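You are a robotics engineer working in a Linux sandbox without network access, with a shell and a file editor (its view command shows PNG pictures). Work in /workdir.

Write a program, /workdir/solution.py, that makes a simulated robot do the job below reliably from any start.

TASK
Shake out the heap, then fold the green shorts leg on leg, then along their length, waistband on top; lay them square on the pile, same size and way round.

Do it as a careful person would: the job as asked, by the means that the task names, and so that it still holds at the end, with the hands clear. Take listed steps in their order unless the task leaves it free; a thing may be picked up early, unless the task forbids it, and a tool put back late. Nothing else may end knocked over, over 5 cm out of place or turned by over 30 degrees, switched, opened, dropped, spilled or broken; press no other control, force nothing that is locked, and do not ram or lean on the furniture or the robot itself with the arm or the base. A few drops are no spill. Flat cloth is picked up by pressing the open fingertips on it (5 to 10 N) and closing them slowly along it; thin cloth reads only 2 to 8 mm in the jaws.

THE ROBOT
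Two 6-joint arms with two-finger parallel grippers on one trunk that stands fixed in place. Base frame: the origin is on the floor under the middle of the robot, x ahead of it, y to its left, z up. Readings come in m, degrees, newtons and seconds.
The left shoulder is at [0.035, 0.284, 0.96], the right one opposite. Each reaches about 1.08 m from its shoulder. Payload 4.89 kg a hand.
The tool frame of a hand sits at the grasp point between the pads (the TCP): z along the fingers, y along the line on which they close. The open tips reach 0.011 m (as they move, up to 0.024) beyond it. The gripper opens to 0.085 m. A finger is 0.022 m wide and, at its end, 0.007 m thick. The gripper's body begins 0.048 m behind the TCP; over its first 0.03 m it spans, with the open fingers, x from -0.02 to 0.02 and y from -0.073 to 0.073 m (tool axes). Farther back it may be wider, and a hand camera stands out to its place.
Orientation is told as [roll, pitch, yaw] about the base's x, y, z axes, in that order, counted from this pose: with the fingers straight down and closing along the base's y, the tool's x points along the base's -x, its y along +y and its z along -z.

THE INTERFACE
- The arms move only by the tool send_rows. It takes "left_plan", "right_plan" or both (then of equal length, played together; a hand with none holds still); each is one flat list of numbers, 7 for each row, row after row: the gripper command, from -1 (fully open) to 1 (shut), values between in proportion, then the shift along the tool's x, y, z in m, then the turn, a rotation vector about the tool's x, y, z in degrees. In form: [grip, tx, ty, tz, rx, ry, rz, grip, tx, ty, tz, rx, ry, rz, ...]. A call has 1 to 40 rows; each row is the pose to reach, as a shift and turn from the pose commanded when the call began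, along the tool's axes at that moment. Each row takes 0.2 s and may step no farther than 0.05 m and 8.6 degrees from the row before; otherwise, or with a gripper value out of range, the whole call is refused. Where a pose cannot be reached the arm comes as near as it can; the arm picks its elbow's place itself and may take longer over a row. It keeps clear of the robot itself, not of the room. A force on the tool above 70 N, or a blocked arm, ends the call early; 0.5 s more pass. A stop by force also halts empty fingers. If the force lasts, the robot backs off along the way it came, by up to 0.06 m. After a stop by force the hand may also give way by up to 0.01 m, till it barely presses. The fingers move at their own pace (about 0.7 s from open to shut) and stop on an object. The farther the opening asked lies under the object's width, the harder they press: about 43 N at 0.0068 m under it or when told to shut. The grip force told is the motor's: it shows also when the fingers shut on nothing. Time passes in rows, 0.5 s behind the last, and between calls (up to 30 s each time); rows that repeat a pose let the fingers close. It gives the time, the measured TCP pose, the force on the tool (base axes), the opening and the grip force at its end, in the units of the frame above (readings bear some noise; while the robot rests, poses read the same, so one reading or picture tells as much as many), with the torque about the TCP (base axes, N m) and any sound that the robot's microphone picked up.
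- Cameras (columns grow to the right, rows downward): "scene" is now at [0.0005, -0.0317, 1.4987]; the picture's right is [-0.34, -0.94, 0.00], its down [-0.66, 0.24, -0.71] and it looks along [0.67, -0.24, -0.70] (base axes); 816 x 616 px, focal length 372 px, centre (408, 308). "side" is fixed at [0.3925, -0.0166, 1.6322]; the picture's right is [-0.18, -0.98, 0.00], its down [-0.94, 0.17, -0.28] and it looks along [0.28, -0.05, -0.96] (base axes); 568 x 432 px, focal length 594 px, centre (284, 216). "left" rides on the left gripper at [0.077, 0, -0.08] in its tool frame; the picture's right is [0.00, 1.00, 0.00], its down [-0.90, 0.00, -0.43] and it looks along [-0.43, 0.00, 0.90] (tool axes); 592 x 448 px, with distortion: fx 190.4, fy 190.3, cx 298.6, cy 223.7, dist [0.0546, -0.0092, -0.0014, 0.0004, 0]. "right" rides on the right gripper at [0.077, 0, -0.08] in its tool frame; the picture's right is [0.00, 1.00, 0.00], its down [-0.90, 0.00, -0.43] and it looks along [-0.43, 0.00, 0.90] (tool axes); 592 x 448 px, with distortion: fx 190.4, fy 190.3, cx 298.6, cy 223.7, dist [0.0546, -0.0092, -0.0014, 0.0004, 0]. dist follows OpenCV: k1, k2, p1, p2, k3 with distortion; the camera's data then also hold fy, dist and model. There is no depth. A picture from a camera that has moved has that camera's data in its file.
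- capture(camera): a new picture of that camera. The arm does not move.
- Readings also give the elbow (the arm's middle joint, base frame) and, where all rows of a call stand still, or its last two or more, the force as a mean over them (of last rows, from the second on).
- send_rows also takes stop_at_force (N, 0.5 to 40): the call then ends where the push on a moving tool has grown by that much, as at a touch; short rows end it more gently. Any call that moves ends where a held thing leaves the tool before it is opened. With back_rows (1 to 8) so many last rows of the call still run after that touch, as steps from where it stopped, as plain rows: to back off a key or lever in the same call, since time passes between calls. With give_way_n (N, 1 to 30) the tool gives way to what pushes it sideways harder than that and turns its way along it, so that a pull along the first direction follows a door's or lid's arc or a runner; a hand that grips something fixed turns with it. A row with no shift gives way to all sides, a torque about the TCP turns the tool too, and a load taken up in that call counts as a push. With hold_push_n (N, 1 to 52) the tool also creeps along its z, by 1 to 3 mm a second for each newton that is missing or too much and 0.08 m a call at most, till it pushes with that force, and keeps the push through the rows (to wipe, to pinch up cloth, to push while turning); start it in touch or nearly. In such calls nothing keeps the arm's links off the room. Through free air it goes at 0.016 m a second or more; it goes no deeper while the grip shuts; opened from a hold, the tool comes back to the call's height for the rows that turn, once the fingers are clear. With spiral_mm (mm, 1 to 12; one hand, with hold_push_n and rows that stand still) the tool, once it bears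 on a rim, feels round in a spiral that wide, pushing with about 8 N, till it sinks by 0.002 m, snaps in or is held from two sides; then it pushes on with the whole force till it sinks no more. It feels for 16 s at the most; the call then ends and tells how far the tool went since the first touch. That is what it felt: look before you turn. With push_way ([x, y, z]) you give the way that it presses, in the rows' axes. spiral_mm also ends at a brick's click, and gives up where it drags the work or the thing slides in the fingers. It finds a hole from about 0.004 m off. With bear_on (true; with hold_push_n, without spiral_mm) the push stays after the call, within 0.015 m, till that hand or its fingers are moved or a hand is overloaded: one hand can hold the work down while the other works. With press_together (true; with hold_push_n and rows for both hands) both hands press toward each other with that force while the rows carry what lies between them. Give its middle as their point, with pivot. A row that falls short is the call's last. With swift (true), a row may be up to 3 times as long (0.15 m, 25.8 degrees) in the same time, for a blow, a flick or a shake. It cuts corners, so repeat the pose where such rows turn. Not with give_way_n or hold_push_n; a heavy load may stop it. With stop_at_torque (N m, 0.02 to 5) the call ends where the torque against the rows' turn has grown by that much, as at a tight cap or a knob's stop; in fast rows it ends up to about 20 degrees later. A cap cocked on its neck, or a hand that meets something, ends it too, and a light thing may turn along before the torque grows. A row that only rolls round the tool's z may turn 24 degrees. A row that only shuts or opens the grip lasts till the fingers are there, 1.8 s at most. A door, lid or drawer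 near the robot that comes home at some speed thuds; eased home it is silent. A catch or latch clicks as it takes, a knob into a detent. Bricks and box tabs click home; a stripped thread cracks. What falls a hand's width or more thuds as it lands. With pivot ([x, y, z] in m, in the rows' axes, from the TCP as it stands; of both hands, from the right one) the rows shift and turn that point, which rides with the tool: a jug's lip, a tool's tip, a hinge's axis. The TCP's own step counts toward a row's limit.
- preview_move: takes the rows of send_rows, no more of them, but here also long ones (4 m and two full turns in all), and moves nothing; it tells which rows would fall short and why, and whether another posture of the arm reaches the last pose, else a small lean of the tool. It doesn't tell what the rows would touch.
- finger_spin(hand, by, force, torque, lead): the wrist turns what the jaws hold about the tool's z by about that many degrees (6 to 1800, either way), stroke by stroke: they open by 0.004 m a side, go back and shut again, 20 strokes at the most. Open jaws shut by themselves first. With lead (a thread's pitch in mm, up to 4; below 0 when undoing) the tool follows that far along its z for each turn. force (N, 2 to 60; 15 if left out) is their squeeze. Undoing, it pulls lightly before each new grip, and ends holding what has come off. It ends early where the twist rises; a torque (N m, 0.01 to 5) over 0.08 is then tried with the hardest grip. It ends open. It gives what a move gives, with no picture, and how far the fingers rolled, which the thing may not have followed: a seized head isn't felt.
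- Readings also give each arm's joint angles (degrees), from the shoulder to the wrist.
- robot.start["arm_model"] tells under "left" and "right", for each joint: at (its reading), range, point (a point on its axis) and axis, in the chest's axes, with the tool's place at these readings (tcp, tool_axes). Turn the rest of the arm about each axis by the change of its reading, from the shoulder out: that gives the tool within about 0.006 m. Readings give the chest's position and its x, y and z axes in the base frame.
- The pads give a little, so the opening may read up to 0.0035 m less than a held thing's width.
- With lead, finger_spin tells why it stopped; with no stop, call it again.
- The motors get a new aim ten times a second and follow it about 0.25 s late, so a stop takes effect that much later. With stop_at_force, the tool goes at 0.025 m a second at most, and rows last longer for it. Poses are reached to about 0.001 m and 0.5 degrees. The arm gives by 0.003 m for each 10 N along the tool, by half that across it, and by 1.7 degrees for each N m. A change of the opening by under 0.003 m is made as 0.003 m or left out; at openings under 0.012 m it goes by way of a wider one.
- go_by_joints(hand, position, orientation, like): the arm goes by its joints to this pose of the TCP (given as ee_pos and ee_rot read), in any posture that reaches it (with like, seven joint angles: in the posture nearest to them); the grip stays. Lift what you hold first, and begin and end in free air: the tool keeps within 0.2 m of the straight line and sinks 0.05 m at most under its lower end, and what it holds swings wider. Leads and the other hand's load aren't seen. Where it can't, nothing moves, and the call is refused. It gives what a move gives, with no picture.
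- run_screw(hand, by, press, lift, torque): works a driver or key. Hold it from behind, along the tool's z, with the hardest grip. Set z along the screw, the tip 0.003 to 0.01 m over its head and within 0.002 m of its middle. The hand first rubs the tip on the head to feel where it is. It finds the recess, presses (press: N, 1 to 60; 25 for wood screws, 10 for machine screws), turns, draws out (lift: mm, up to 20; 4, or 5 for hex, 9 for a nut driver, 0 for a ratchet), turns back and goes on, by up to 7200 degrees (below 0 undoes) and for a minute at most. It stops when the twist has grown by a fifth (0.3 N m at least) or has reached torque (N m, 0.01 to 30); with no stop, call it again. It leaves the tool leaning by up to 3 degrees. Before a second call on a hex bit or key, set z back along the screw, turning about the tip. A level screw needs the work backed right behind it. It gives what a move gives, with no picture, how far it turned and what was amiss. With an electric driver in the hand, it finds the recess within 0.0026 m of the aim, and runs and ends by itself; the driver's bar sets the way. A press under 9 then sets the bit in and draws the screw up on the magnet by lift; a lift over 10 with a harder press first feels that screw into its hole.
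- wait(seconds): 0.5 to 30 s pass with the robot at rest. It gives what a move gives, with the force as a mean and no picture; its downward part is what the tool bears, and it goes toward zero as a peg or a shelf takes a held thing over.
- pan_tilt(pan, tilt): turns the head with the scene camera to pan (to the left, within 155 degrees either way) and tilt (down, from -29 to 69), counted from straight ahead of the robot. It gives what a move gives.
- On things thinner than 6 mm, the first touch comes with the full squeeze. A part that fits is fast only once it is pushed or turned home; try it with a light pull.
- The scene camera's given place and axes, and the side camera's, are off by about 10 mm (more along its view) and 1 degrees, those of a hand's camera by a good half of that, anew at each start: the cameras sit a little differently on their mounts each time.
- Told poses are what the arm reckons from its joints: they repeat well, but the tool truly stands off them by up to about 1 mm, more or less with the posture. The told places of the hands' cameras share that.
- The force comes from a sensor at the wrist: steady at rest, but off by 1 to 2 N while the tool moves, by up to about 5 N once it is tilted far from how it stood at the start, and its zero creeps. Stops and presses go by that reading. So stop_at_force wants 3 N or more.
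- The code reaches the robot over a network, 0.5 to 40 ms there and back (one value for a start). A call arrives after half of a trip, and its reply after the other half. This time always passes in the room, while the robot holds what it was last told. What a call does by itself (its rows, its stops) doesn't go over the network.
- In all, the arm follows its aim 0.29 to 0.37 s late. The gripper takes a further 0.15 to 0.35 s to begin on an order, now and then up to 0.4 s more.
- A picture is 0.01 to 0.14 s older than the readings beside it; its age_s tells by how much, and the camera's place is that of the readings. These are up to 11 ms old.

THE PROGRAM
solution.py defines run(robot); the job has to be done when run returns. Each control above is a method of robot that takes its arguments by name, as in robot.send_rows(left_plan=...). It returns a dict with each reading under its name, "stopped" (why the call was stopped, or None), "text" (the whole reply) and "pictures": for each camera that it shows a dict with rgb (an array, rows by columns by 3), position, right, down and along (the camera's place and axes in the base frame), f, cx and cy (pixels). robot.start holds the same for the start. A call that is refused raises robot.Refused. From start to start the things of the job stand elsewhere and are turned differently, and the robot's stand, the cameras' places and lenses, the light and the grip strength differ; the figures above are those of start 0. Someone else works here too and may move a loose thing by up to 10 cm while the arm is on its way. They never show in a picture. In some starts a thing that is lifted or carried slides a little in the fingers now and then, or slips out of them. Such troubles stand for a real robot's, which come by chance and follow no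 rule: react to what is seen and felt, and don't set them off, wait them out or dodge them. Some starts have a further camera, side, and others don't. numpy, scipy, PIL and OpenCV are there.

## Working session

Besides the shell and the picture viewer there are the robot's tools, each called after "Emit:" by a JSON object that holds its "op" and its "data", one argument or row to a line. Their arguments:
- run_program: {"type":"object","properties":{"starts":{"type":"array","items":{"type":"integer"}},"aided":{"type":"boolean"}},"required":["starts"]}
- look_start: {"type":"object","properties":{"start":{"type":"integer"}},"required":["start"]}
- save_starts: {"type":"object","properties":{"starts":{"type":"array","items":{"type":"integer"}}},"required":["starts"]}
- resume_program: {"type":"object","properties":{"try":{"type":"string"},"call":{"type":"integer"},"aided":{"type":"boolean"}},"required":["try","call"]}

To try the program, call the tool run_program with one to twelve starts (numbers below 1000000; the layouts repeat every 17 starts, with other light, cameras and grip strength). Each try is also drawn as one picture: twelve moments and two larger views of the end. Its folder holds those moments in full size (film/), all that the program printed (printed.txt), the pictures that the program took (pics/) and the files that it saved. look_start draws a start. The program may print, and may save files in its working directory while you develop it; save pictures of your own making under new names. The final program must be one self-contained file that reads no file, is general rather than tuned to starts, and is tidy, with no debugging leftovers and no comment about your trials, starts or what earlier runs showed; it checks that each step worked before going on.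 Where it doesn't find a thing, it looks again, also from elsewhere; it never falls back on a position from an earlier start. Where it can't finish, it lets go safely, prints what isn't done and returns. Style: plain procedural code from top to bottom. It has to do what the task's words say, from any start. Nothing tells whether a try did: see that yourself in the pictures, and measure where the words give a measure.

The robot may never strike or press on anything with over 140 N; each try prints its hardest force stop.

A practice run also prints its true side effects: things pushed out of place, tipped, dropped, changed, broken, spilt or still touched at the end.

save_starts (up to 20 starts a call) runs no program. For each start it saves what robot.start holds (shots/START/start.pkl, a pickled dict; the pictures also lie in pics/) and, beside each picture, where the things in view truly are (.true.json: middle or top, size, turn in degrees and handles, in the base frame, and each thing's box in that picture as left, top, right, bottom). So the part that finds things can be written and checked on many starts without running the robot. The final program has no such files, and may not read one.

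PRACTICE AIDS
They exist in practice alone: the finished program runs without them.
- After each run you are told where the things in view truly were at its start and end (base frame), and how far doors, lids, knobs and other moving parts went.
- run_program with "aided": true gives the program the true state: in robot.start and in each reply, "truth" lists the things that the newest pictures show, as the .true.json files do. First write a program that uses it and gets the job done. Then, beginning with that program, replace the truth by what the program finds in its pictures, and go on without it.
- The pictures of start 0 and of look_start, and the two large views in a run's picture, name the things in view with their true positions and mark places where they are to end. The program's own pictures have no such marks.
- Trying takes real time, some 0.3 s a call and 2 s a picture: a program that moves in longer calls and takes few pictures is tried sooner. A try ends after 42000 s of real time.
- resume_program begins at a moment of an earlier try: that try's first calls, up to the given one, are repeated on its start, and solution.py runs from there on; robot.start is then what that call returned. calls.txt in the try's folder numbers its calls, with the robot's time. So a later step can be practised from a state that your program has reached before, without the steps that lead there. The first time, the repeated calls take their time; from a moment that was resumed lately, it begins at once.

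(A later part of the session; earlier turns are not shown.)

View /workdir/tmp/a.png

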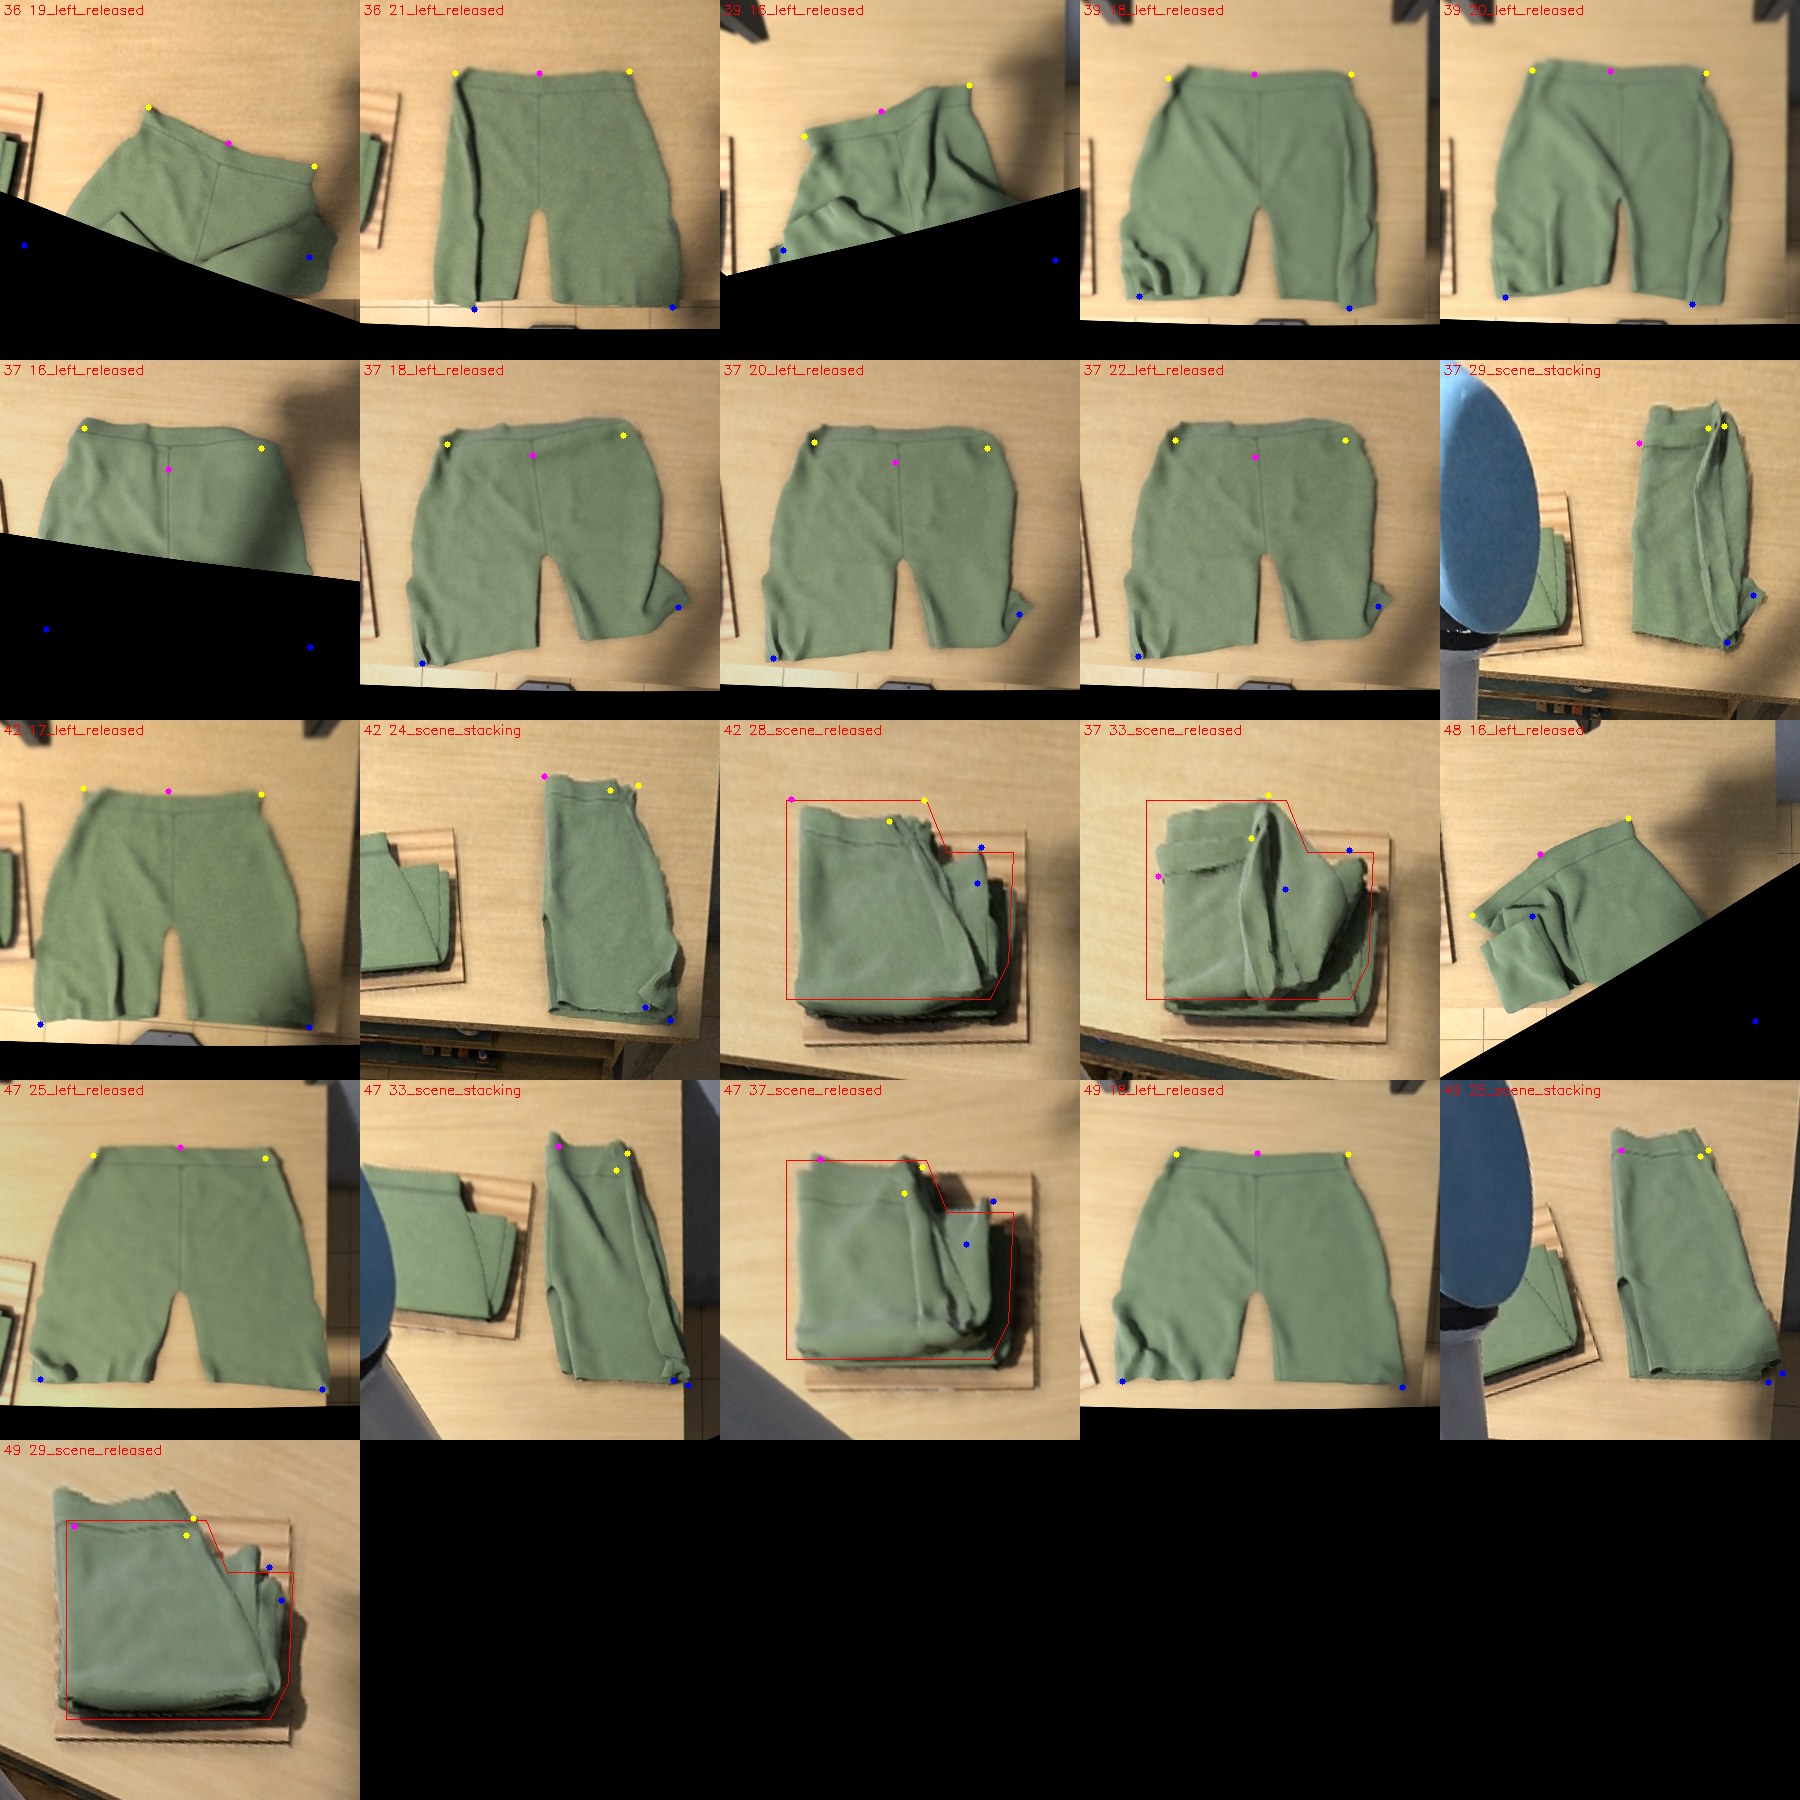

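```bash
cd /workdir; ls; wc -l src/*.py; cat src/a_core.py
```

```text
base.py
build.sh
crop.py
e1.py
e2.py
e3.py
e4.py
ed.py
geo.py
mk.sh
mock.py
mock2.py
mock3.py
mont.py
pics
pl.py
plog.py
runs
shots
sm.py
sn.py
solution.py
sp.py
src
start0
tmp
tv.py
wz.py
  390 src/a_core.py
  306 src/b_survey.py
  519 src/c_fold.py
   28 src/x_prev.py
   41 src/y_dry.py
   59 src/z_dev.py
 1343 total
"""Shakes out a heap of green shorts, folds them twice and lays them on their pile."""
import re
import pickle, time  #dev

import cv2
import numpy as np
from scipy.spatial import cKDTree
from scipy.spatial.transform import Rotation

# The cut of the shorts in m: half widths, and lengths counted from the top of the waistband.
WAIST, HIP = 0.184, 0.27
BAND, RISE, LENGTH = 0.034, 0.275, 0.475
# A folded pair, seen from above: u from the second fold to the waistband, v to the left.
PACK = np.array([[0, 0], [0, -0.285], [0.05, -0.31], [0.205, -0.317], [0.205, -0.225], [0.278, -0.195], [0.278, 0]])
SIZE = np.ptp(PACK, axis=0)
MIDDLE = (PACK.min(0) + PACK.max(0)) / 2
# The pile's height over the table, and half the size of the board under it.
PILE_HEIGHT, BOARD = 0.04, np.array([0.163, 0.175])

HANDS = ("left", "right")
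SIDE = {"left": 1.0, "right": -1.0}
OTHER = {"left": "right", "right": "left"}
BASE = {h: np.array([0.06, 0.42 * SIDE[h]]) for h in HANDS}
DOWN = np.diag([-1.0, 1.0, -1.0])
OPEN = 0.085
# Until the first of these times (s) a flaw is a reason to start over; after the second no new attempt begins.
FUSSY, PATIENCE = 560, 800
# What the open gripper hides of the right half of its camera's picture, in focal lengths.
FINGERS = np.array([[0.26, 0.6], [0.26, 0.11], [0.5, 0.11], [2.0, 0.9], [2.0, 2.0]])
S = {}


class Trouble(Exception):
    """A step did not work."""


def demand(good, flaw):
    if not good and S["reading"]["time"] < FUSSY:
        raise Trouble(flaw)
    if not good:
        print("Not quite done:", flaw)


# ---------------------------------------------------------------- plane geometry

def unit(v):
    return np.asarray(v, float) / max(np.linalg.norm(v), 1e-9)


def heading(v):
    return np.degrees(np.arctan2(v[1], v[0]))


def way(angle):
    return np.array([np.cos(np.radians(angle)), np.sin(np.radians(angle))])


def wrap(angle, about=0.0, period=360.0):
    return (angle - about + period / 2) % period - period / 2 + about


def to_base(frame, uv):
    """A frame is (x, y, angle); u runs along its angle and v to the left of that."""
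    return frame[:2] + np.asarray(uv, float) @ np.array([way(frame[2]), way(frame[2] + 90)])


def to_frame(frame, xy):
    return (np.asarray(xy, float) - frame[:2]) @ np.array([way(frame[2]), way(frame[2] + 90)]).T


def resample(polygon, step):
    ring = np.vstack([polygon, polygon[:1]])
    arc = np.r_[0, np.cumsum(np.linalg.norm(np.diff(ring, axis=0), axis=1))]
    marks = np.arange(0, arc[-1], step)
    return np.c_[np.interp(marks, arc, ring[:, 0]), np.interp(marks, arc, ring[:, 1])]


def area(polygon):
    x, y = polygon.T
    return 0.5 * (x @ np.roll(y, -1) - y @ np.roll(x, -1))


# ---------------------------------------------------------------- arms
# A pose is [x, y, z, yaw, lean_x, lean_y]; the lean (degrees) tells where the fingers point.

def axes(pose):
    lean, yaw = (cv2.Rodrigues(np.radians(turn))[0] for turn in ([pose[5], -pose[4], 0.0], [0.0, 0.0, pose[3]]))
    return lean @ yaw @ DOWN


def bearing(h, xy):
    return heading(np.asarray(xy[:2]) - [0.06, 0.3 * SIDE[h]])


def pose_of(h):
    p = np.array(S["reading"][h + "_ee_pos"], float)
    R = Rotation.from_euler("xyz", S["reading"][h + "_ee_rot"], degrees=True).as_matrix() @ DOWN
    lean = unit(R[:2, 2]) * np.degrees(np.arccos(np.clip(-R[2, 2], -1, 1)))
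    upright = Rotation.from_rotvec([-lean[1], lean[0], 0], degrees=True).as_matrix() @ R
    return np.r_[p, wrap(heading(upright[:, 1]) - 90, bearing(h, p)), lean]


def posture(h, pose):
    """How much room the arm has left in this pose (m), and its wrist points and elbow."""
    mirror = np.array([1.0, SIDE[h], 1.0])
    shoulder = np.array([0.06, 0.42, 0.96])
    R = axes(pose)
    x, z = R[:, 0] * mirror, R[:, 2] * mirror
    outer = pose[:3] * mirror - 0.242 * z - shoulder
    radius = max(np.hypot(outer[0], outer[1]), 0.13)
    turn = np.arctan2(outer[1], outer[0]) + np.arcsin(0.127 / radius)
    normal = np.array([np.sin(turn), -np.cos(turn), 0.0])
    link = unit(np.cross(normal, z))
    middle = outer - 0.1 * link
    inner = middle - 0.127 * normal
    span = np.linalg.norm(inner)
    ahead = (0.425 ** 2 - 0.392 ** 2 + span ** 2) / (2 * span)
    elbow = (ahead * inner + np.cross(normal, inner) * np.sqrt(max(0.425 ** 2 - ahead ** 2, 0))) / span
    bend = np.degrees(np.arccos(np.clip(z @ normal, -1, 1)))
    roll = np.degrees(np.arctan2(np.cross(-link, x) @ z, -link @ x))
    camera = pose[2] + R[2] @ [0.08, 0, -0.085] - S["table"]
    room = min(0.8 - span, radius - 0.3, (65 - abs(bend - 90)) / 200, (160 - abs(roll)) / 200, camera - 0.04)
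    return room, (np.array([outer, middle, inner, elbow]) + shoulder) * mirror


def arm_balls(h, pose):
    """Centres and radii of balls that fill the hand and the arm, with the room that the arms keep from each other."""
    outer, middle, inner, elbow = posture(h, pose)[1]
    shoulder, inward = np.r_[BASE[h], 0.96], unit(middle - inner)
    hand = np.array([[0, 0, 0], [0, 0.04, -0.055], [0, -0.04, -0.055], [0.08, 0, -0.085], [0, 0, -0.08], [0, 0, -0.13],
                     [0, 0, -0.18], [0, 0, -0.267]])
    centres = np.vstack([pose[:3] + hand @ axes(pose).T, np.linspace(outer, middle, 3)[1:], np.linspace(middle, inner, 3)[1:],
                         np.linspace(inner, elbow, 9)[1:], np.linspace(shoulder, elbow, 12) + 0.139 * inward,
                         elbow + 0.075 * (shoulder - elbow) + 0.16 * inward])
    return centres, np.repeat([0.025, 0.036, 0.06, 0.056, 0.048, 0.085], [1, 3, 2, 6, 20, 1])


def arm_gap(poses):
    (a, ra), (b, rb) = (arm_balls(h, poses[h]) for h in HANDS)
    return (np.linalg.norm(a[:, None] - b, axis=2) - ra[:, None] - rb).min()


def reachable(h, xy, height, yaw, lean=(0, 0), along=None, most=60):
    """The pose at this height over the table, with the lean nearest to the wanted one that the arm can take.

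    Where no lean will do, it is the nearest place that the arm can reach.
    """
    along = way(bearing(h, xy)) if along is None else along
    leans = [share * np.array(lean) + extra * along for share in ((1, 0.5, 0) if np.any(lean) else (1,))
             for extra in range(-most, most + 1, 5)]
    leans = sorted([v for v in leans if np.linalg.norm(v) < most + 1], key=lambda v: np.linalg.norm(v - lean))
    tries = []
    for tried in leans:
        pose = np.r_[xy, S["table"] + height, yaw, tried]
        tries.append((posture(h, pose)[0], pose))
        if tries[-1][0] > 0:
            return pose
    pose = max(tries, key=lambda tried: tried[0])[1]
    inward = np.r_[unit(BASE[h] - xy) * np.sign(np.linalg.norm(BASE[h] - xy) - 0.6), 0, 0, 0, 0]
    return next((pose + k * inward for k in np.arange(0.005, 0.3, 0.005) if posture(h, pose + k * inward)[0] > 0), pose)


def tip_length(opening):
    """How far the fingertips reach beyond the grasp point."""
    return 0.011 + 0.0575 * (np.sqrt(1 - (0.6436 - (OPEN - opening) / 0.115) ** 2) - 0.7654)


def tips(pose, opening=0.0):
    return pose[:3] + axes(pose)[:, 2] * tip_length(opening)


def on_tips(h, xy, height, yaw, opening=0.0, lean=(0, 0), along=None, most=60):
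    """The pose that has the middle between the fingertips over xy and the lower fingertip at this height."""
    pose = reachable(h, xy, height + 0.025, yaw, lean, along, most)
    R = axes(pose)
    pose[2] = S["table"] + height + 0.011 * abs(R[2, 0]) + (opening / 2 + 0.007) * abs(R[2, 1])
    pose[:3] -= R[:, 2] * tip_length(opening)
    return pose


def moved(h, pose, shift):
    return reachable(h, pose[:2] + shift[:2], pose[2] + shift[2] - S["table"], pose[3], pose[4:])


def width(h):
    return S["reading"][h + "_gripper_width"]


def check_hold():
    empty = [h for h in S["holding"] if width(h) < 0.0008]
    S["holding"] -= set(empty)
    if empty:
        raise Trouble("the %s hand has no cloth" % empty[0])


def play(paths, again=6, **options):
    """Sends paths, lists of (pose, opening) by hand. Returns whether a wanted touch ended them."""
    plans = {}
    for h, path in paths.items():
        now = pose_of(h)
        R = axes(now)
        rows = [[1 - 2 * opening / OPEN, *(R.T @ (pose[:3] - now[:3])),
                 *Rotation.from_matrix(R.T @ axes(pose)).as_rotvec(degrees=True)] for pose, opening in path[:40]]
        plans[h + "_plan"] = np.ravel(rows).tolist()
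        S["opening"][h] = path[-1][1]
    try:
        S["reading"] = S["robot"].send_rows(**plans, **options)
    except S["robot"].Refused as why:
        raise Trouble("a move was refused: %s" % why)
    stop = S["reading"]["stopped"]
    if stop: log("stop " + stop)  #dev
    check_hold()
    if stop and "left the tool" not in stop:
        if "stop_at_force" in options:
            return True
        raise Trouble(stop)
    marks = [dict(zip(paths, (pose for pose, _ in row))) for row in zip(*paths.values())]
    miss = [max(np.linalg.norm(pose_of(h)[:3] - mark[h][:3]) for h in paths) for mark in marks[:40]]
    if miss[-1] > 0.03: log("short %d %s" % (np.argmin(miss), S["reading"]["text"][:400].replace("\n", " ")))  #dev
    rest = marks[np.argmin(miss) + 1:] if stop or (miss[-1] > 0.03 and not options) else marks[40:]
    if not rest:
        return False
    if not again:
        raise Trouble("the arms do not get there")
    rest = steps({h: pose_of(h) for h in paths}, rest[0], 0.045, 8) + rest[1:]
    return play({h: [(mark[h], S["opening"][h]) for mark in rest] for h in paths}, again - 1, **options)


def steps(start, end, step, turn):
    """Rows from one set of poses to another, none longer than step (m) or turn (degrees)."""
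    count = 1
    for h in start:
        marks = Rotation.from_matrix([axes(pose) for pose in np.linspace(start[h], end[h], 7)])
        angle = 6 * np.degrees((marks[:-1].inv() * marks[1:]).magnitude().max())
        count = max(count, np.linalg.norm(end[h][:3] - start[h][:3]) / step, angle / turn)
    count = int(np.ceil(count - 1e-6))
    return [{h: start[h] + (end[h] - start[h]) * k / count for h in start} for k in range(1, count + 1)]


def route(stations, step):
    """The rows through stations, poses by hand; None if the arms would meet on the way."""
    now = {h: pose_of(h) for h in HANDS}
    least_gap = min(arm_gap(now) - 0.005, 0.0)
    rows = []
    for station in stations:
        end = {h: np.array(station.get(h, now[h]), float) for h in HANDS}
        for h in HANDS:
            end[h][3] = wrap(end[h][3], bearing(h, end[h]))
        rows += steps(now, end, step, 8.2)
        now = end
    if min(arm_gap(row) for row in rows) < least_gap: log("gaps %s %s" % (np.round([arm_gap(row) for row in rows], 2), min(rows, key=arm_gap)))  #dev
    return rows if min(arm_gap(row) for row in rows) >= least_gap else None


def go(*stations, step=0.048, opening=None, **options):
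    """Moves through stations; where the arms would meet on the way to the first, one hand goes ahead."""
    for lead in [[]] + [[{h: pose}] for h, pose in stations[0].items() if len(S["holding"]) < 2]:
        rows = route(lead + list(stations), step)
        if rows:
            break
    else:
        raise Trouble("the arms would meet")
    moving = [h for h in HANDS if any(h in station for station in stations)]
    opening = {**S["opening"], **(opening or {})}
    return play({h: [(row[h], opening[h]) for row in rows] for h in moving}, **options)


def shifted(hands, shift):
    return {h: pose_of(h) + np.r_[shift, 0, 0, 0] for h in hands}


def set_jaws(hands, opening):
    S["holding"] -= set(hands)
    play({h: [(pose_of(h), opening)] for h in hands})


def parked(h):
    y = SIDE[h] * max(SIDE[h] * S["work"][1] + 0.45, 0.25)
    return reachable(h, np.array([0.52, y]), 0.36, -45 * SIDE[h])


def with_other(poses):
    """Adds a pose for the other hand: parked, or leaned out of the way if it holds cloth."""
    for h in set(HANDS) - set(poses):
        tries = [moved(h, pose_of(h) - [0, 0, 0, 0, 0, lean * SIDE[h]], [0, 0, 0]) for lean in range(0, 50, 10)]
        tries = tries if h in S["holding"] else [parked(h)]
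        poses = {**poses, h: max(tries, key=lambda pose: min(arm_gap({**poses, h: pose}), 0.04))}
    return poses


# ---------------------------------------------------------------- pictures

def project(picture, points):
    d = np.asarray(points, float) - picture["position"]
    depth = d @ picture["along"]
    x, y = (d @ picture[k] / np.maximum(depth, 1e-3) for k in ("right", "down"))
    if picture.get("dist") is not None:
        k1, k2, p1, p2, k3 = picture["dist"]
        r = np.minimum(x * x + y * y, 4.5)
        gain = 1 + k1 * r + k2 * r ** 2 + k3 * r ** 3
        x, y = x * gain + 2 * p1 * x * y + p2 * (r + 2 * x * x), y * gain + p1 * (r + 2 * y * y) + 2 * p2 * x * y
    pixels = np.stack([picture["cx"] + picture["f"] * x, picture["cy"] + picture.get("fy", picture["f"]) * y], -1)
    return np.where((depth > 0.01)[..., None], np.clip(pixels, -1e4, 1e4), -1e4)


def take(camera):
    picture = S["robot"].capture(camera=camera)["pictures"][camera]
    if camera == "left":
        picture["position"] = picture["position"] + axes(pose_of(camera))[:, :2] @ S["camera shift"]
    keep(picture, camera)  #dev
    return analyse(picture, camera)


def analyse(picture, camera):
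    """Adds the brightness, the green cloth (judged against the wood) and what the fingers leave free."""
    rgb = cv2.GaussianBlur(picture["rgb"].astype(np.float32), (0, 0), 0.8) + 4
    over_red, over_blue = np.log(rgb[..., 1] / rgb[..., 0]), np.log(rgb[..., 1] / rgb[..., 2])
    if camera not in S["wood"]:
        wood = (over_blue - over_red > 0.3) & (over_red < 0) & (rgb.mean(-1) > 70)
        if wood.sum() > 2000:
            S["wood"][camera] = np.median(over_red[wood]), np.median(over_blue[wood])
    red, blue = S["wood"].get(camera, (-0.16, 0.37))
    a, b = over_red - red, over_blue - blue
    green = ((a > 0.15) & (b > -0.25) & (a + b > 0.04) & (rgb[..., 0] < 235)).astype(np.uint8)
    free = np.ones(green.shape, np.float32)
    if camera in HANDS:
        outline = np.vstack([FINGERS, FINGERS[::-1] * [-1, 1]]) * picture["f"] + [picture["cx"], picture["cy"]]
        cv2.fillPoly(free, [outline.astype(np.int32)], 0)
    return dict(picture, free=free, warmth=over_blue - over_red, light=np.log(picture["rgb"].mean(-1, dtype=np.float32) + 4),
                green=cv2.morphologyEx(green, cv2.MORPH_OPEN, np.ones((2, 2), np.uint8)).astype(np.float32))


def sample(picture, layer, xy, z):
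    """A layer of the picture at a grid of places on a level plane."""
    pixels = project(picture, np.concatenate([xy, np.full(xy.shape[:2] + (1,), z)], -1)).astype(np.float32)
    return cv2.remap(picture[layer], pixels[..., 0], pixels[..., 1], cv2.INTER_LINEAR)


def grid(centre, half, step, angle=0.0):
    marks = np.arange(-half, half, step)
    return to_base(np.r_[centre, angle], np.stack(np.meshgrid(marks, marks, indexing="ij"), -1))


def without_pile(picture):
    """The picture with the pile taken out of its green."""
    rim = to_base(S["pile"], PACK + 0.015 * np.sign(PACK - PACK.mean(0)))
    rim = resample(rim, 0.04)
    box = np.vstack([np.c_[rim, np.full(len(rim), S["table"] + z)] for z in (0.005, PILE_HEIGHT + 0.005)])
    pixels = project(picture, box)
    pixels = pixels[np.abs(pixels).max(1) < 5000].astype(np.int32)
    green = picture["green"].copy()
    if len(pixels) > 2:
        cv2.fillConvexPoly(green, cv2.convexHull(pixels), 0)
    return dict(picture, green=green)


def outlines(picture, centre, z, half=0.55, step=0.0025):
    """The outlines (counter-clockwise, a point every 4 mm) of the green things on a plane, largest first."""
    xy = grid(centre, half, step)
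    mask = ((sample(picture, "green", xy, z) > 0.5) & (sample(picture, "free", xy, z) > 0.5)).astype(np.uint8)
    mask = cv2.morphologyEx(mask, cv2.MORPH_CLOSE, np.ones((3, 3), np.uint8))
    mask = cv2.morphologyEx(mask, cv2.MORPH_OPEN, np.ones((3, 3), np.uint8))
    found = []
    for contour in cv2.findContours(mask, cv2.RETR_EXTERNAL, cv2.CHAIN_APPROX_NONE)[0]:
        ring = xy[contour[:, 0, 1], contour[:, 0, 0]]
        if abs(area(ring)) > 0.003:
            ring = sum(np.roll(ring, k, 0) for k in (-1, 0, 1)) / 3
            found.append(resample(ring if area(ring) > 0 else ring[::-1], 0.004))
    return sorted(found, key=area, reverse=True)


def match(outline, shape, angles):
    """The frame in which the shape lies best on the outline, and the distance left between them."""
    points = resample(shape, 0.005)
    tree, own_tree = cKDTree(outline), cKDTree(points)
    fits = []
    for angle in angles:
        frame = np.r_[outline.mean(0) - to_base(np.array([0, 0, angle]), points.mean(0)), angle]
        for _ in range(30):
            placed = to_base(frame, points)
            distance, index = tree.query(placed)
            weight = 1 / np.maximum(distance, 0.004)
            middle, aim = np.average(placed, 0, weight), np.average(outline[index], 0, weight)
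            m = ((placed - middle) * weight[:, None]).T @ (outline[index] - aim)
            turn = np.degrees(np.arctan2(m[0, 1] - m[1, 0], m[0, 0] + m[1, 1]))
            frame = np.r_[to_base(np.r_[aim, turn], frame[:2] - middle), frame[2] + turn]
        error = np.r_[distance, own_tree.query(to_frame(frame, outline))[0]]
        fits.append((np.sqrt(np.mean(error ** 2)), np.r_[frame[:2], wrap(frame[2])]))
    error, frame = min(fits, key=lambda fit: fit[0])
    return frame, error
```

```bash
cd /workdir; cat src/b_survey.py
```

```text
# ---------------------------------------------------------------- the table, the pile and the heap

def cloth_level(pictures):
    """The height at which the green things of different pictures fall on each other."""
    xy = grid([0.7, 0.15], 0.8, 0.01)
    levels = np.arange(0.5, 1.0, 0.01)
    scores = []
    for z in levels:
        green = [sample(p, "green", xy, z) * sample(p, "free", xy, z) for p in pictures]
        free = [sample(p, "free", xy, z) for p in pictures]
        pairs = [(i, k) for i in range(len(pictures)) for k in range(i)]
        both = sum((green[i] * green[k]).sum() for i, k in pairs)
        either = sum((np.maximum(green[i], green[k]) * free[i] * free[k]).sum() for i, k in pairs)
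        scores.append(both / (either + 50))
    return levels[np.argmax(scores)]


def find_things(pictures, z):
    """The frame of the pile and the middle of the heap; None for what is not seen."""
    things = [ring for p in pictures for ring in outlines(p, [0.7, 0.15], z, 0.9, 0.004) if 0.02 < area(ring) < 0.2]
    fits = [match(ring, PACK, range(0, 360, 45)) for ring in things]
    if not fits or min(error for _, error in fits) > 0.012:
        return None, None
    pile = min(fits, key=lambda fit: fit[1])[0]
    middle = to_base(pile, PACK.mean(0))
    others = np.array([ring.mean(0) for ring in things if np.linalg.norm(ring.mean(0) - middle) > 0.22])
    if not len(others):
        return pile, None
    votes = np.linalg.norm(others[:, None] - others, axis=2) < 0.12
    return pile, others[votes[np.argmax(votes.sum(1))]].mean(0)


def pile_distance(xy, pile=None):
    """How far places lie outside the pile and the board under it."""
    beyond = np.abs(to_frame(S["pile"] if pile is None else pile, xy) - MIDDLE) - BOARD
    return np.linalg.norm(np.maximum(beyond, 0), axis=-1) + np.minimum(beyond.max(-1), 0)


def find_edges(pictures, heap):
    """The table's edges, as (outward normal, offset): the first long sharp lines around the heap and the pile."""
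    step, bins = 0.005, 150
    middle = (2 * heap + to_base(S["pile"], PACK.mean(0))) / 3
    xy = grid(middle, bins * step, step)
    maps = []
    for p in pictures:
        bare = (sample(p, "free", xy, S["table"]) > 0.99) & (sample(p, "green", xy, S["table"]) < 0.01)
        bare = cv2.erode((bare & (pile_distance(xy) > 0)).astype(np.uint8), np.ones((9, 9), np.uint8)) > 0
        fine, coarse, tint = (np.stack(np.gradient(cv2.GaussianBlur(sample(p, layer, xy, S["table"]), (0, 0), blur)), -1)[bare]
                              for layer, blur in (("light", 0.7), ("light", 3.5), ("warmth", 1.0)))
        fine *= (np.linalg.norm(fine, axis=-1) > 1.7 * np.linalg.norm(coarse, axis=-1))[:, None]
        maps.append(((fine / 0.025, tint / 0.06), xy[bare] - middle))

    def lines(angle):
        """By picture and distance: along what share of a line the brightness or the colour jumps."""
        shares = []
        for slopes, place in maps:
            across = place @ way(angle)
            near = (np.abs(place @ way(angle + 90)) < 0.35) & (across > 0) & (across < bins * step)
            index = (across[near] / step).astype(int)
            count = np.bincount(index, minlength=bins)
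            jumps = [np.clip(slope[near] @ way(angle), -1, 1) for slope in slopes]
            total = np.max([np.abs(np.bincount(index, jump, minlength=bins)) for jump in jumps], 0)
            shares.append(np.where(count > 40, total / np.maximum(count, 70), np.nan))
        return np.array(shares)

    angles = np.arange(0, 90, 1.0)
    angle = angles[np.argmax([sum(np.nansum(lines(a + k) ** 2) for k in (0, 90, 180, 270)) for a in angles])]
    edges = []
    for outward in angle + np.arange(0, 360, 90):
        shares = lines(outward)
        spread = cv2.dilate(np.nan_to_num(shares), np.ones((1, 7)))
        votes = (spread.max(0) + spread.sum(0) / np.maximum(np.isfinite(shares).sum(0), 2)) / 2
        offsets = middle @ way(outward) + (np.arange(bins) + 0.5) * step
        inside = max(heap @ way(outward) + 0.12, (to_base(S["pile"], PACK) @ way(outward)).max())
        strong = np.nonzero((votes > 0.57) & (offsets > inside))[0]
        if len(strong):
            edges.append((way(outward), offsets[strong[0]] + 3 * step))
    return edges


def edge_distance(xy):
    """How far places lie inside the table's edges."""
    return np.min([offset - xy @ normal for normal, offset in S["edges"]] + [np.ones(xy.shape[:-1])], 0)


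def wall_distance(xy):
    """How far places lie before the table's far edge, where a wall may stand."""
    return np.min([offset - xy @ normal for normal, offset in S["edges"] if normal[0] > 0.5 and offset > 0.6]
                  + [np.ones(xy.shape[:-1])], 0)


def free_distance(xy):
    return np.minimum(edge_distance(xy), pile_distance(xy))


def best_place(spots, hands, angles, liked, later=None):
    """The frame that best keeps spots (u, v, margin) on free table and points (hand, u, v, reach) within reach.

    Its axis also keeps clear of a later place of the pile. Returns it with a measure of how badly it does so.
    """
    x, y, angle = (a.ravel() for a in np.meshgrid(np.arange(0.3, 1.1, 0.01), np.arange(-0.6, 0.7, 0.01), angles))
    origin, along, left = np.c_[x, y], way(angle).T, way(angle + 90).T
    spots = np.vstack([spots, np.mean(spots, 0) + [0, 0, 0.07]])
    lacks = [margin - free_distance(origin + u * along + v * left) for u, v, margin in spots]
    if later is not None:
        lacks += [2 * (0.01 - pile_distance(origin + u * along, later)) for u in np.linspace(-LENGTH, 0, 5)]
    for h, u, v, reach in hands:
        place = origin + u * along + v * left
        distance = np.linalg.norm(place - BASE[h], axis=1)
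        lacks += [2 * (distance - reach), 0.38 - distance, 2 * (0.1 - wall_distance(place))]
    cost = np.exp(np.array(lacks) / 0.025).sum(0) + 0.5 * ((angle - liked) / 30) ** 2
    return np.r_[origin[cost.argmin()], angle[cost.argmin()]], cost.min()


def touch_table(xy, level):
    """Feels the height of the table at a bare spot."""
    h = nearer_hand(xy)
    S["table"] = level
    go({h: reachable(h, xy, 0.07, 0), OTHER[h]: parked(OTHER[h])}, opening={h: OPEN})
    if not go(shifted([h], [0, 0, -0.17]), stop_at_force=4):
        raise Trouble("no table is felt")
    go({h: pose_of(h)}, {h: pose_of(h)}, {h: pose_of(h)}, hold_push_n=4)
    pose = pose_of(h)
    S["table"] = pose[2] + axes(pose)[2, 2] * tip_length(OPEN) + 0.001
    log("touched %.4f" % S["table"])  #dev
    go({h: moved(h, pose, [0, 0, 0.2])})


def nearer_hand(xy):
    return min(HANDS, key=lambda h: np.linalg.norm(xy - BASE[h]))


def look(xy, distance, yaw=0.0, h=None):
    """A picture from above; the other hand steps aside unless it holds cloth."""
    h = h or nearer_hand(xy)
    poses = []
    for lean in range(0, 50, 5):
        pose = np.r_[0, 0, 0, wrap(yaw, bearing(h, xy), 180), lean * way(bearing(h, xy))]
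        pose[:3] = np.r_[xy, S["table"]] - axes(pose) @ [0.077 - 0.1 * distance, 0, distance - 0.08]
        poses.append(pose)
    pose = max(poses, key=lambda pose: min(posture(h, pose)[0], 0))
    go(with_other({h: pose}), opening={h: OPEN})
    return take(h)


def look_at_pile(yaw=None):
    """Finds the pile anew from above, and returns that picture."""
    for distance in (0.45, 0.6):
        middle = to_base(S["pile"], MIDDLE)
        picture = look(middle, distance, S["pile"][2] if yaw is None else yaw, "left")
        rings = outlines(picture, middle, S["table"] + PILE_HEIGHT)
        fits = [match(ring, PACK, S["pile"][2] + np.array([-25, 0, 25])) for ring in rings
                if np.linalg.norm(ring.mean(0) - middle) < 0.2]
        if fits: log("pile %s %.4f" % (fits[0][0].round(3), fits[0][1]))  #dev
        if fits and min(error for _, error in fits) < 0.015:
            S["pile"] = min(fits, key=lambda fit: fit[1])[0]
            break
    return picture


def true_left_camera():
    """Sees the pile from two sides, which tells how the left hand's camera sits on its mount."""
    terms, middles = [], []
    for turn in (75, -75):
        look_at_pile(bearing("left", to_base(S["pile"], MIDDLE)) + turn)
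        R = axes(pose_of("left"))
        terms.append(np.c_[np.eye(2), np.outer(R[:2, 2] / R[2, 2], R[2, :2]) - R[:2, :2]])
        middles.append(to_base(S["pile"], MIDDLE))
    middle, shift = np.linalg.solve(np.vstack(terms), np.concatenate(middles)).reshape(2, 2)
    log("camera shift %s" % shift.round(4))  #dev
    if np.linalg.norm(shift) < 0.025:
        S["camera shift"] = shift
        S["pile"][:2] += middle - middles[1]


def survey():
    """Finds the table, the pile and the heap."""
    for x, y, z, pan in ((0.6, 0.07, 1.25, 0), (0.65, 0.3, 1.3, 25), (0.65, -0.2, 1.3, -25)):
        go({h: np.r_[x, y + 0.28 * SIDE[h], z, 0, -5, 0] for h in HANDS}, opening={h: OPEN for h in HANDS})
        S["reading"] = S["robot"].pan_tilt(pan=pan, tilt=40)
        pictures = [take(camera) for camera in ("left", "right", "scene")]
        level = cloth_level(pictures)
        S["pile"], heap = find_things(pictures, level)
        if heap is not None:
            break
    else:
        raise Trouble("the heap and the pile are not both seen")
    S["table"], S["work"], S["shorts"] = level - 0.02, heap, heap
    xy = grid(heap, 0.5, 0.02).reshape(-1, 2)
    S["edges"] = find_edges(pictures, heap)
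    room = np.minimum(free_distance(xy), np.linalg.norm(xy - heap, axis=1) - 0.15)
    reach = np.min([np.linalg.norm(xy - BASE[h], axis=1) for h in HANDS], 0)
    touch_table(xy[np.argmax(np.minimum(room, 0.09) - np.maximum(np.abs(reach - 0.68) - 0.2, 0) - 0.01 * reach)], level)
    true_left_camera()
    S["edges"] = find_edges(pictures, heap)
    log("survey level %.2f pile %s edges %s work %s" % (level, S["pile"].round(3), [(round(heading(n)), round(float(o), 2)) for n, o in S["edges"]], S["work"]))  #dev


# ---------------------------------------------------------------- the pile

def push_pile(shift):
    """Pushes the board at one edge with shut fingers, on a line through its middle, and notes how far it went."""
    pile = S["pile"]
    push = to_frame(pile, pile[:2] + shift)
    axis = np.argmax(np.abs(push))
    push[1 - axis] = np.clip(push[1 - axis], -0.45 * abs(push[axis]), 0.45 * abs(push[axis]))
    shift, facing = to_base(pile, push) - pile[:2], pile[2] + heading(np.eye(2)[axis] * push)
    touch = to_base(pile, MIDDLE - push * (BOARD[axis] + 0.002) / abs(push[axis]))
    spots = touch - 0.03 * unit(shift), touch + shift
    nearer = nearer_hand(touch + shift / 2 + [0, 0.1])
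    for h in (nearer, OTHER[nearer]):
        start, end = (on_tips(h, xy, 0.003, facing, 0, 4 * way(facing), way(facing + 90), 45) for xy in spots)
        if np.abs(np.array([tips(start)[:2], tips(end)[:2]]) - spots).max() < 0.012:
            break
    else:
        raise Trouble("the edge of the pile is out of reach")
    go(with_other({h: moved(h, start, [0, 0, 0.14])}), opening={h: 0})
    go({h: start + [0, 0, 0.075, 0, 0, 0]})
    if go({h: start}, stop_at_force=10) and pose_of(h)[2] > start[2] + 0.005:
        raise Trouble("something lies beside the pile")
    go({h: end}, step=0.02)
    log("pushed %s" % shift.round(3))  #dev
    back = end - np.r_[0.03 * way(facing), 0, 0, 0, 0]
    go({h: back}, {h: moved(h, back, [0, 0, 0.15])})
    S["pile"] = pile + np.r_[shift, 0]
    look_at_pile()
    S["offset"] = S["offset"] + to_base(S["pile"], MIDDLE) - to_base(pile, MIDDLE)


def slide_pile(offset, within):
    """Slides the pile till it stands by this offset from its own place."""
    look_at_pile()
    for _ in range(4):
        if np.linalg.norm(offset - S["offset"]) < within:
            return
        push_pile(offset - S["offset"])
    raise Trouble("the pile does not slide")


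def laying(pile, span):
    """The stations that lay the shorts on the pile from their second fold, the waistband far away."""
    frame = np.r_[to_base(pile, [0, -0.045 - span / 2]), pile[2]]
    return [pair(frame, u, span, PILE_HEIGHT + height, mirrored(-90), lean) for u, height, lean in
            ((0.28, 0.29, 0), (0.285, 0.245, 10), (0.165, 0.14, 20), (0.065, 0.05, 30), (0.03, 0.012, 30))]


def stacking_shift(ring):
    """The least shift of the pile after which both hands reach over all of it, clear of an outline."""
    places = []
    for u in np.arange(-7, 14) * 0.02:
        for v in np.arange(-28, 1) * 0.02:
            pile = np.r_[to_base(S["pile"], [u, v]), S["pile"][2]]
            overhang = -edge_distance(to_base(pile, MIDDLE + BOARD * [[-1, -1], [-1, 1], [1, -1], [1, 1]])).min()
            gap = pile_distance(ring, pile).min()
            reach = np.linalg.norm(to_base(pile, [0.285, -0.265]) - BASE["right"])
            pull = np.linalg.norm(to_base(pile, MIDDLE + [BOARD[0] - u, 0]) - BASE["left"]) if u < 0 else 0.0
            if reach < 1.06 and overhang < 0.09:
                lacks = 3 * max(reach - 1.02, 0) + 10 * max(0.015 - gap, 0) + 5 * max(pull - 0.88, 0)
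                back = to_frame(S["pile"], pile[:2] + S["offset"])
                places.append((np.abs([[u, v], back]).mean(0) @ [1.5, 1] + 0.3 * bool(u or v) + lacks, pile))
    for cost, pile in sorted(places, key=lambda place: place[0]):
        stations = laying(pile, 0.22)
        stations.append({h: pose + np.r_[-0.04 * way(pile[2]), 0.025, 0, 0, 0] for h, pose in stations[-1].items()})
        shift = pile[:2] - S["pile"][:2]
        if (min(map(arm_gap, stations)) > (0.025 if shift.any() else 0.008)
                and all(pose[4:] @ way(pile[2]) > 5 for pose in stations[-1].values())):
            log("stacking cost %.2f %s" % (cost, to_frame(S["pile"], pile[:2]).round(2)))  #dev
            return shift
    raise Trouble("the pile is out of reach")


def bring_pile_near(ring):
    look_at_pile()
    for _ in range(5):
        shift = stacking_shift(ring)
        if not shift.any():
            return
        push_pile(shift)
    raise Trouble("the pile does not come within reach")


def flat_place(later=None):
    """The frame in which the shorts are to lie flat, and how far the pile has to go aside for them."""
    spots = [(u, side * v, margin) for u, v, margin in ((0, 0.2, 0.02), (-RISE, 0.28, -0.01), (-0.44, 0.28, -0.03)) for side in (1, -1)]
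    hands = [("left", 0, 0.17, 0.99), ("right", 0, -0.17, 1.03), ("left", 0, -0.19, 1.06), ("left", -0.37, 0.17, 1.0),
             ("right", -0.44, 0.27, 1.04), ("right", -0.46, -0.28, 1.0)]
    home, places = S["pile"], []
    for distance in (0, 0.05, 0.1, 0.15, 0.2):
        offset = distance * way(home[2] + 90)
        S["pile"] = home + np.r_[offset, 0]
        frame, cost = best_place(spots, hands, np.arange(-30, 26, 5), 7, later)
        if not distance or np.linalg.norm(to_base(S["pile"], [MIDDLE[0], 0.06]) - BASE["left"]) < 0.98:
            places.append((cost + (distance > 0) + 4 * distance, frame, offset))
    S["pile"] = home
    log("places %s" % [(round(float(c), 1), f.round(2).tolist()) for c, f, _ in places])  #dev
    return min(places, key=lambda place: place[0])[1:]


def make_room():
    """Plans the work place so that the pile can later come within reach beside the once folded shorts."""
    fold = to_base(flat_place()[0], np.linspace([0, 0], [-LENGTH, 0], 10))
    S["flat"], S["aside"] = flat_place(S["pile"] + np.r_[stacking_shift(fold), 0])
    S["work"] = to_base(S["flat"], [-0.2, 0])
    S["reading"] = S["robot"].pan_tilt(pan=float(heading(S["work"])), tilt=36)
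```

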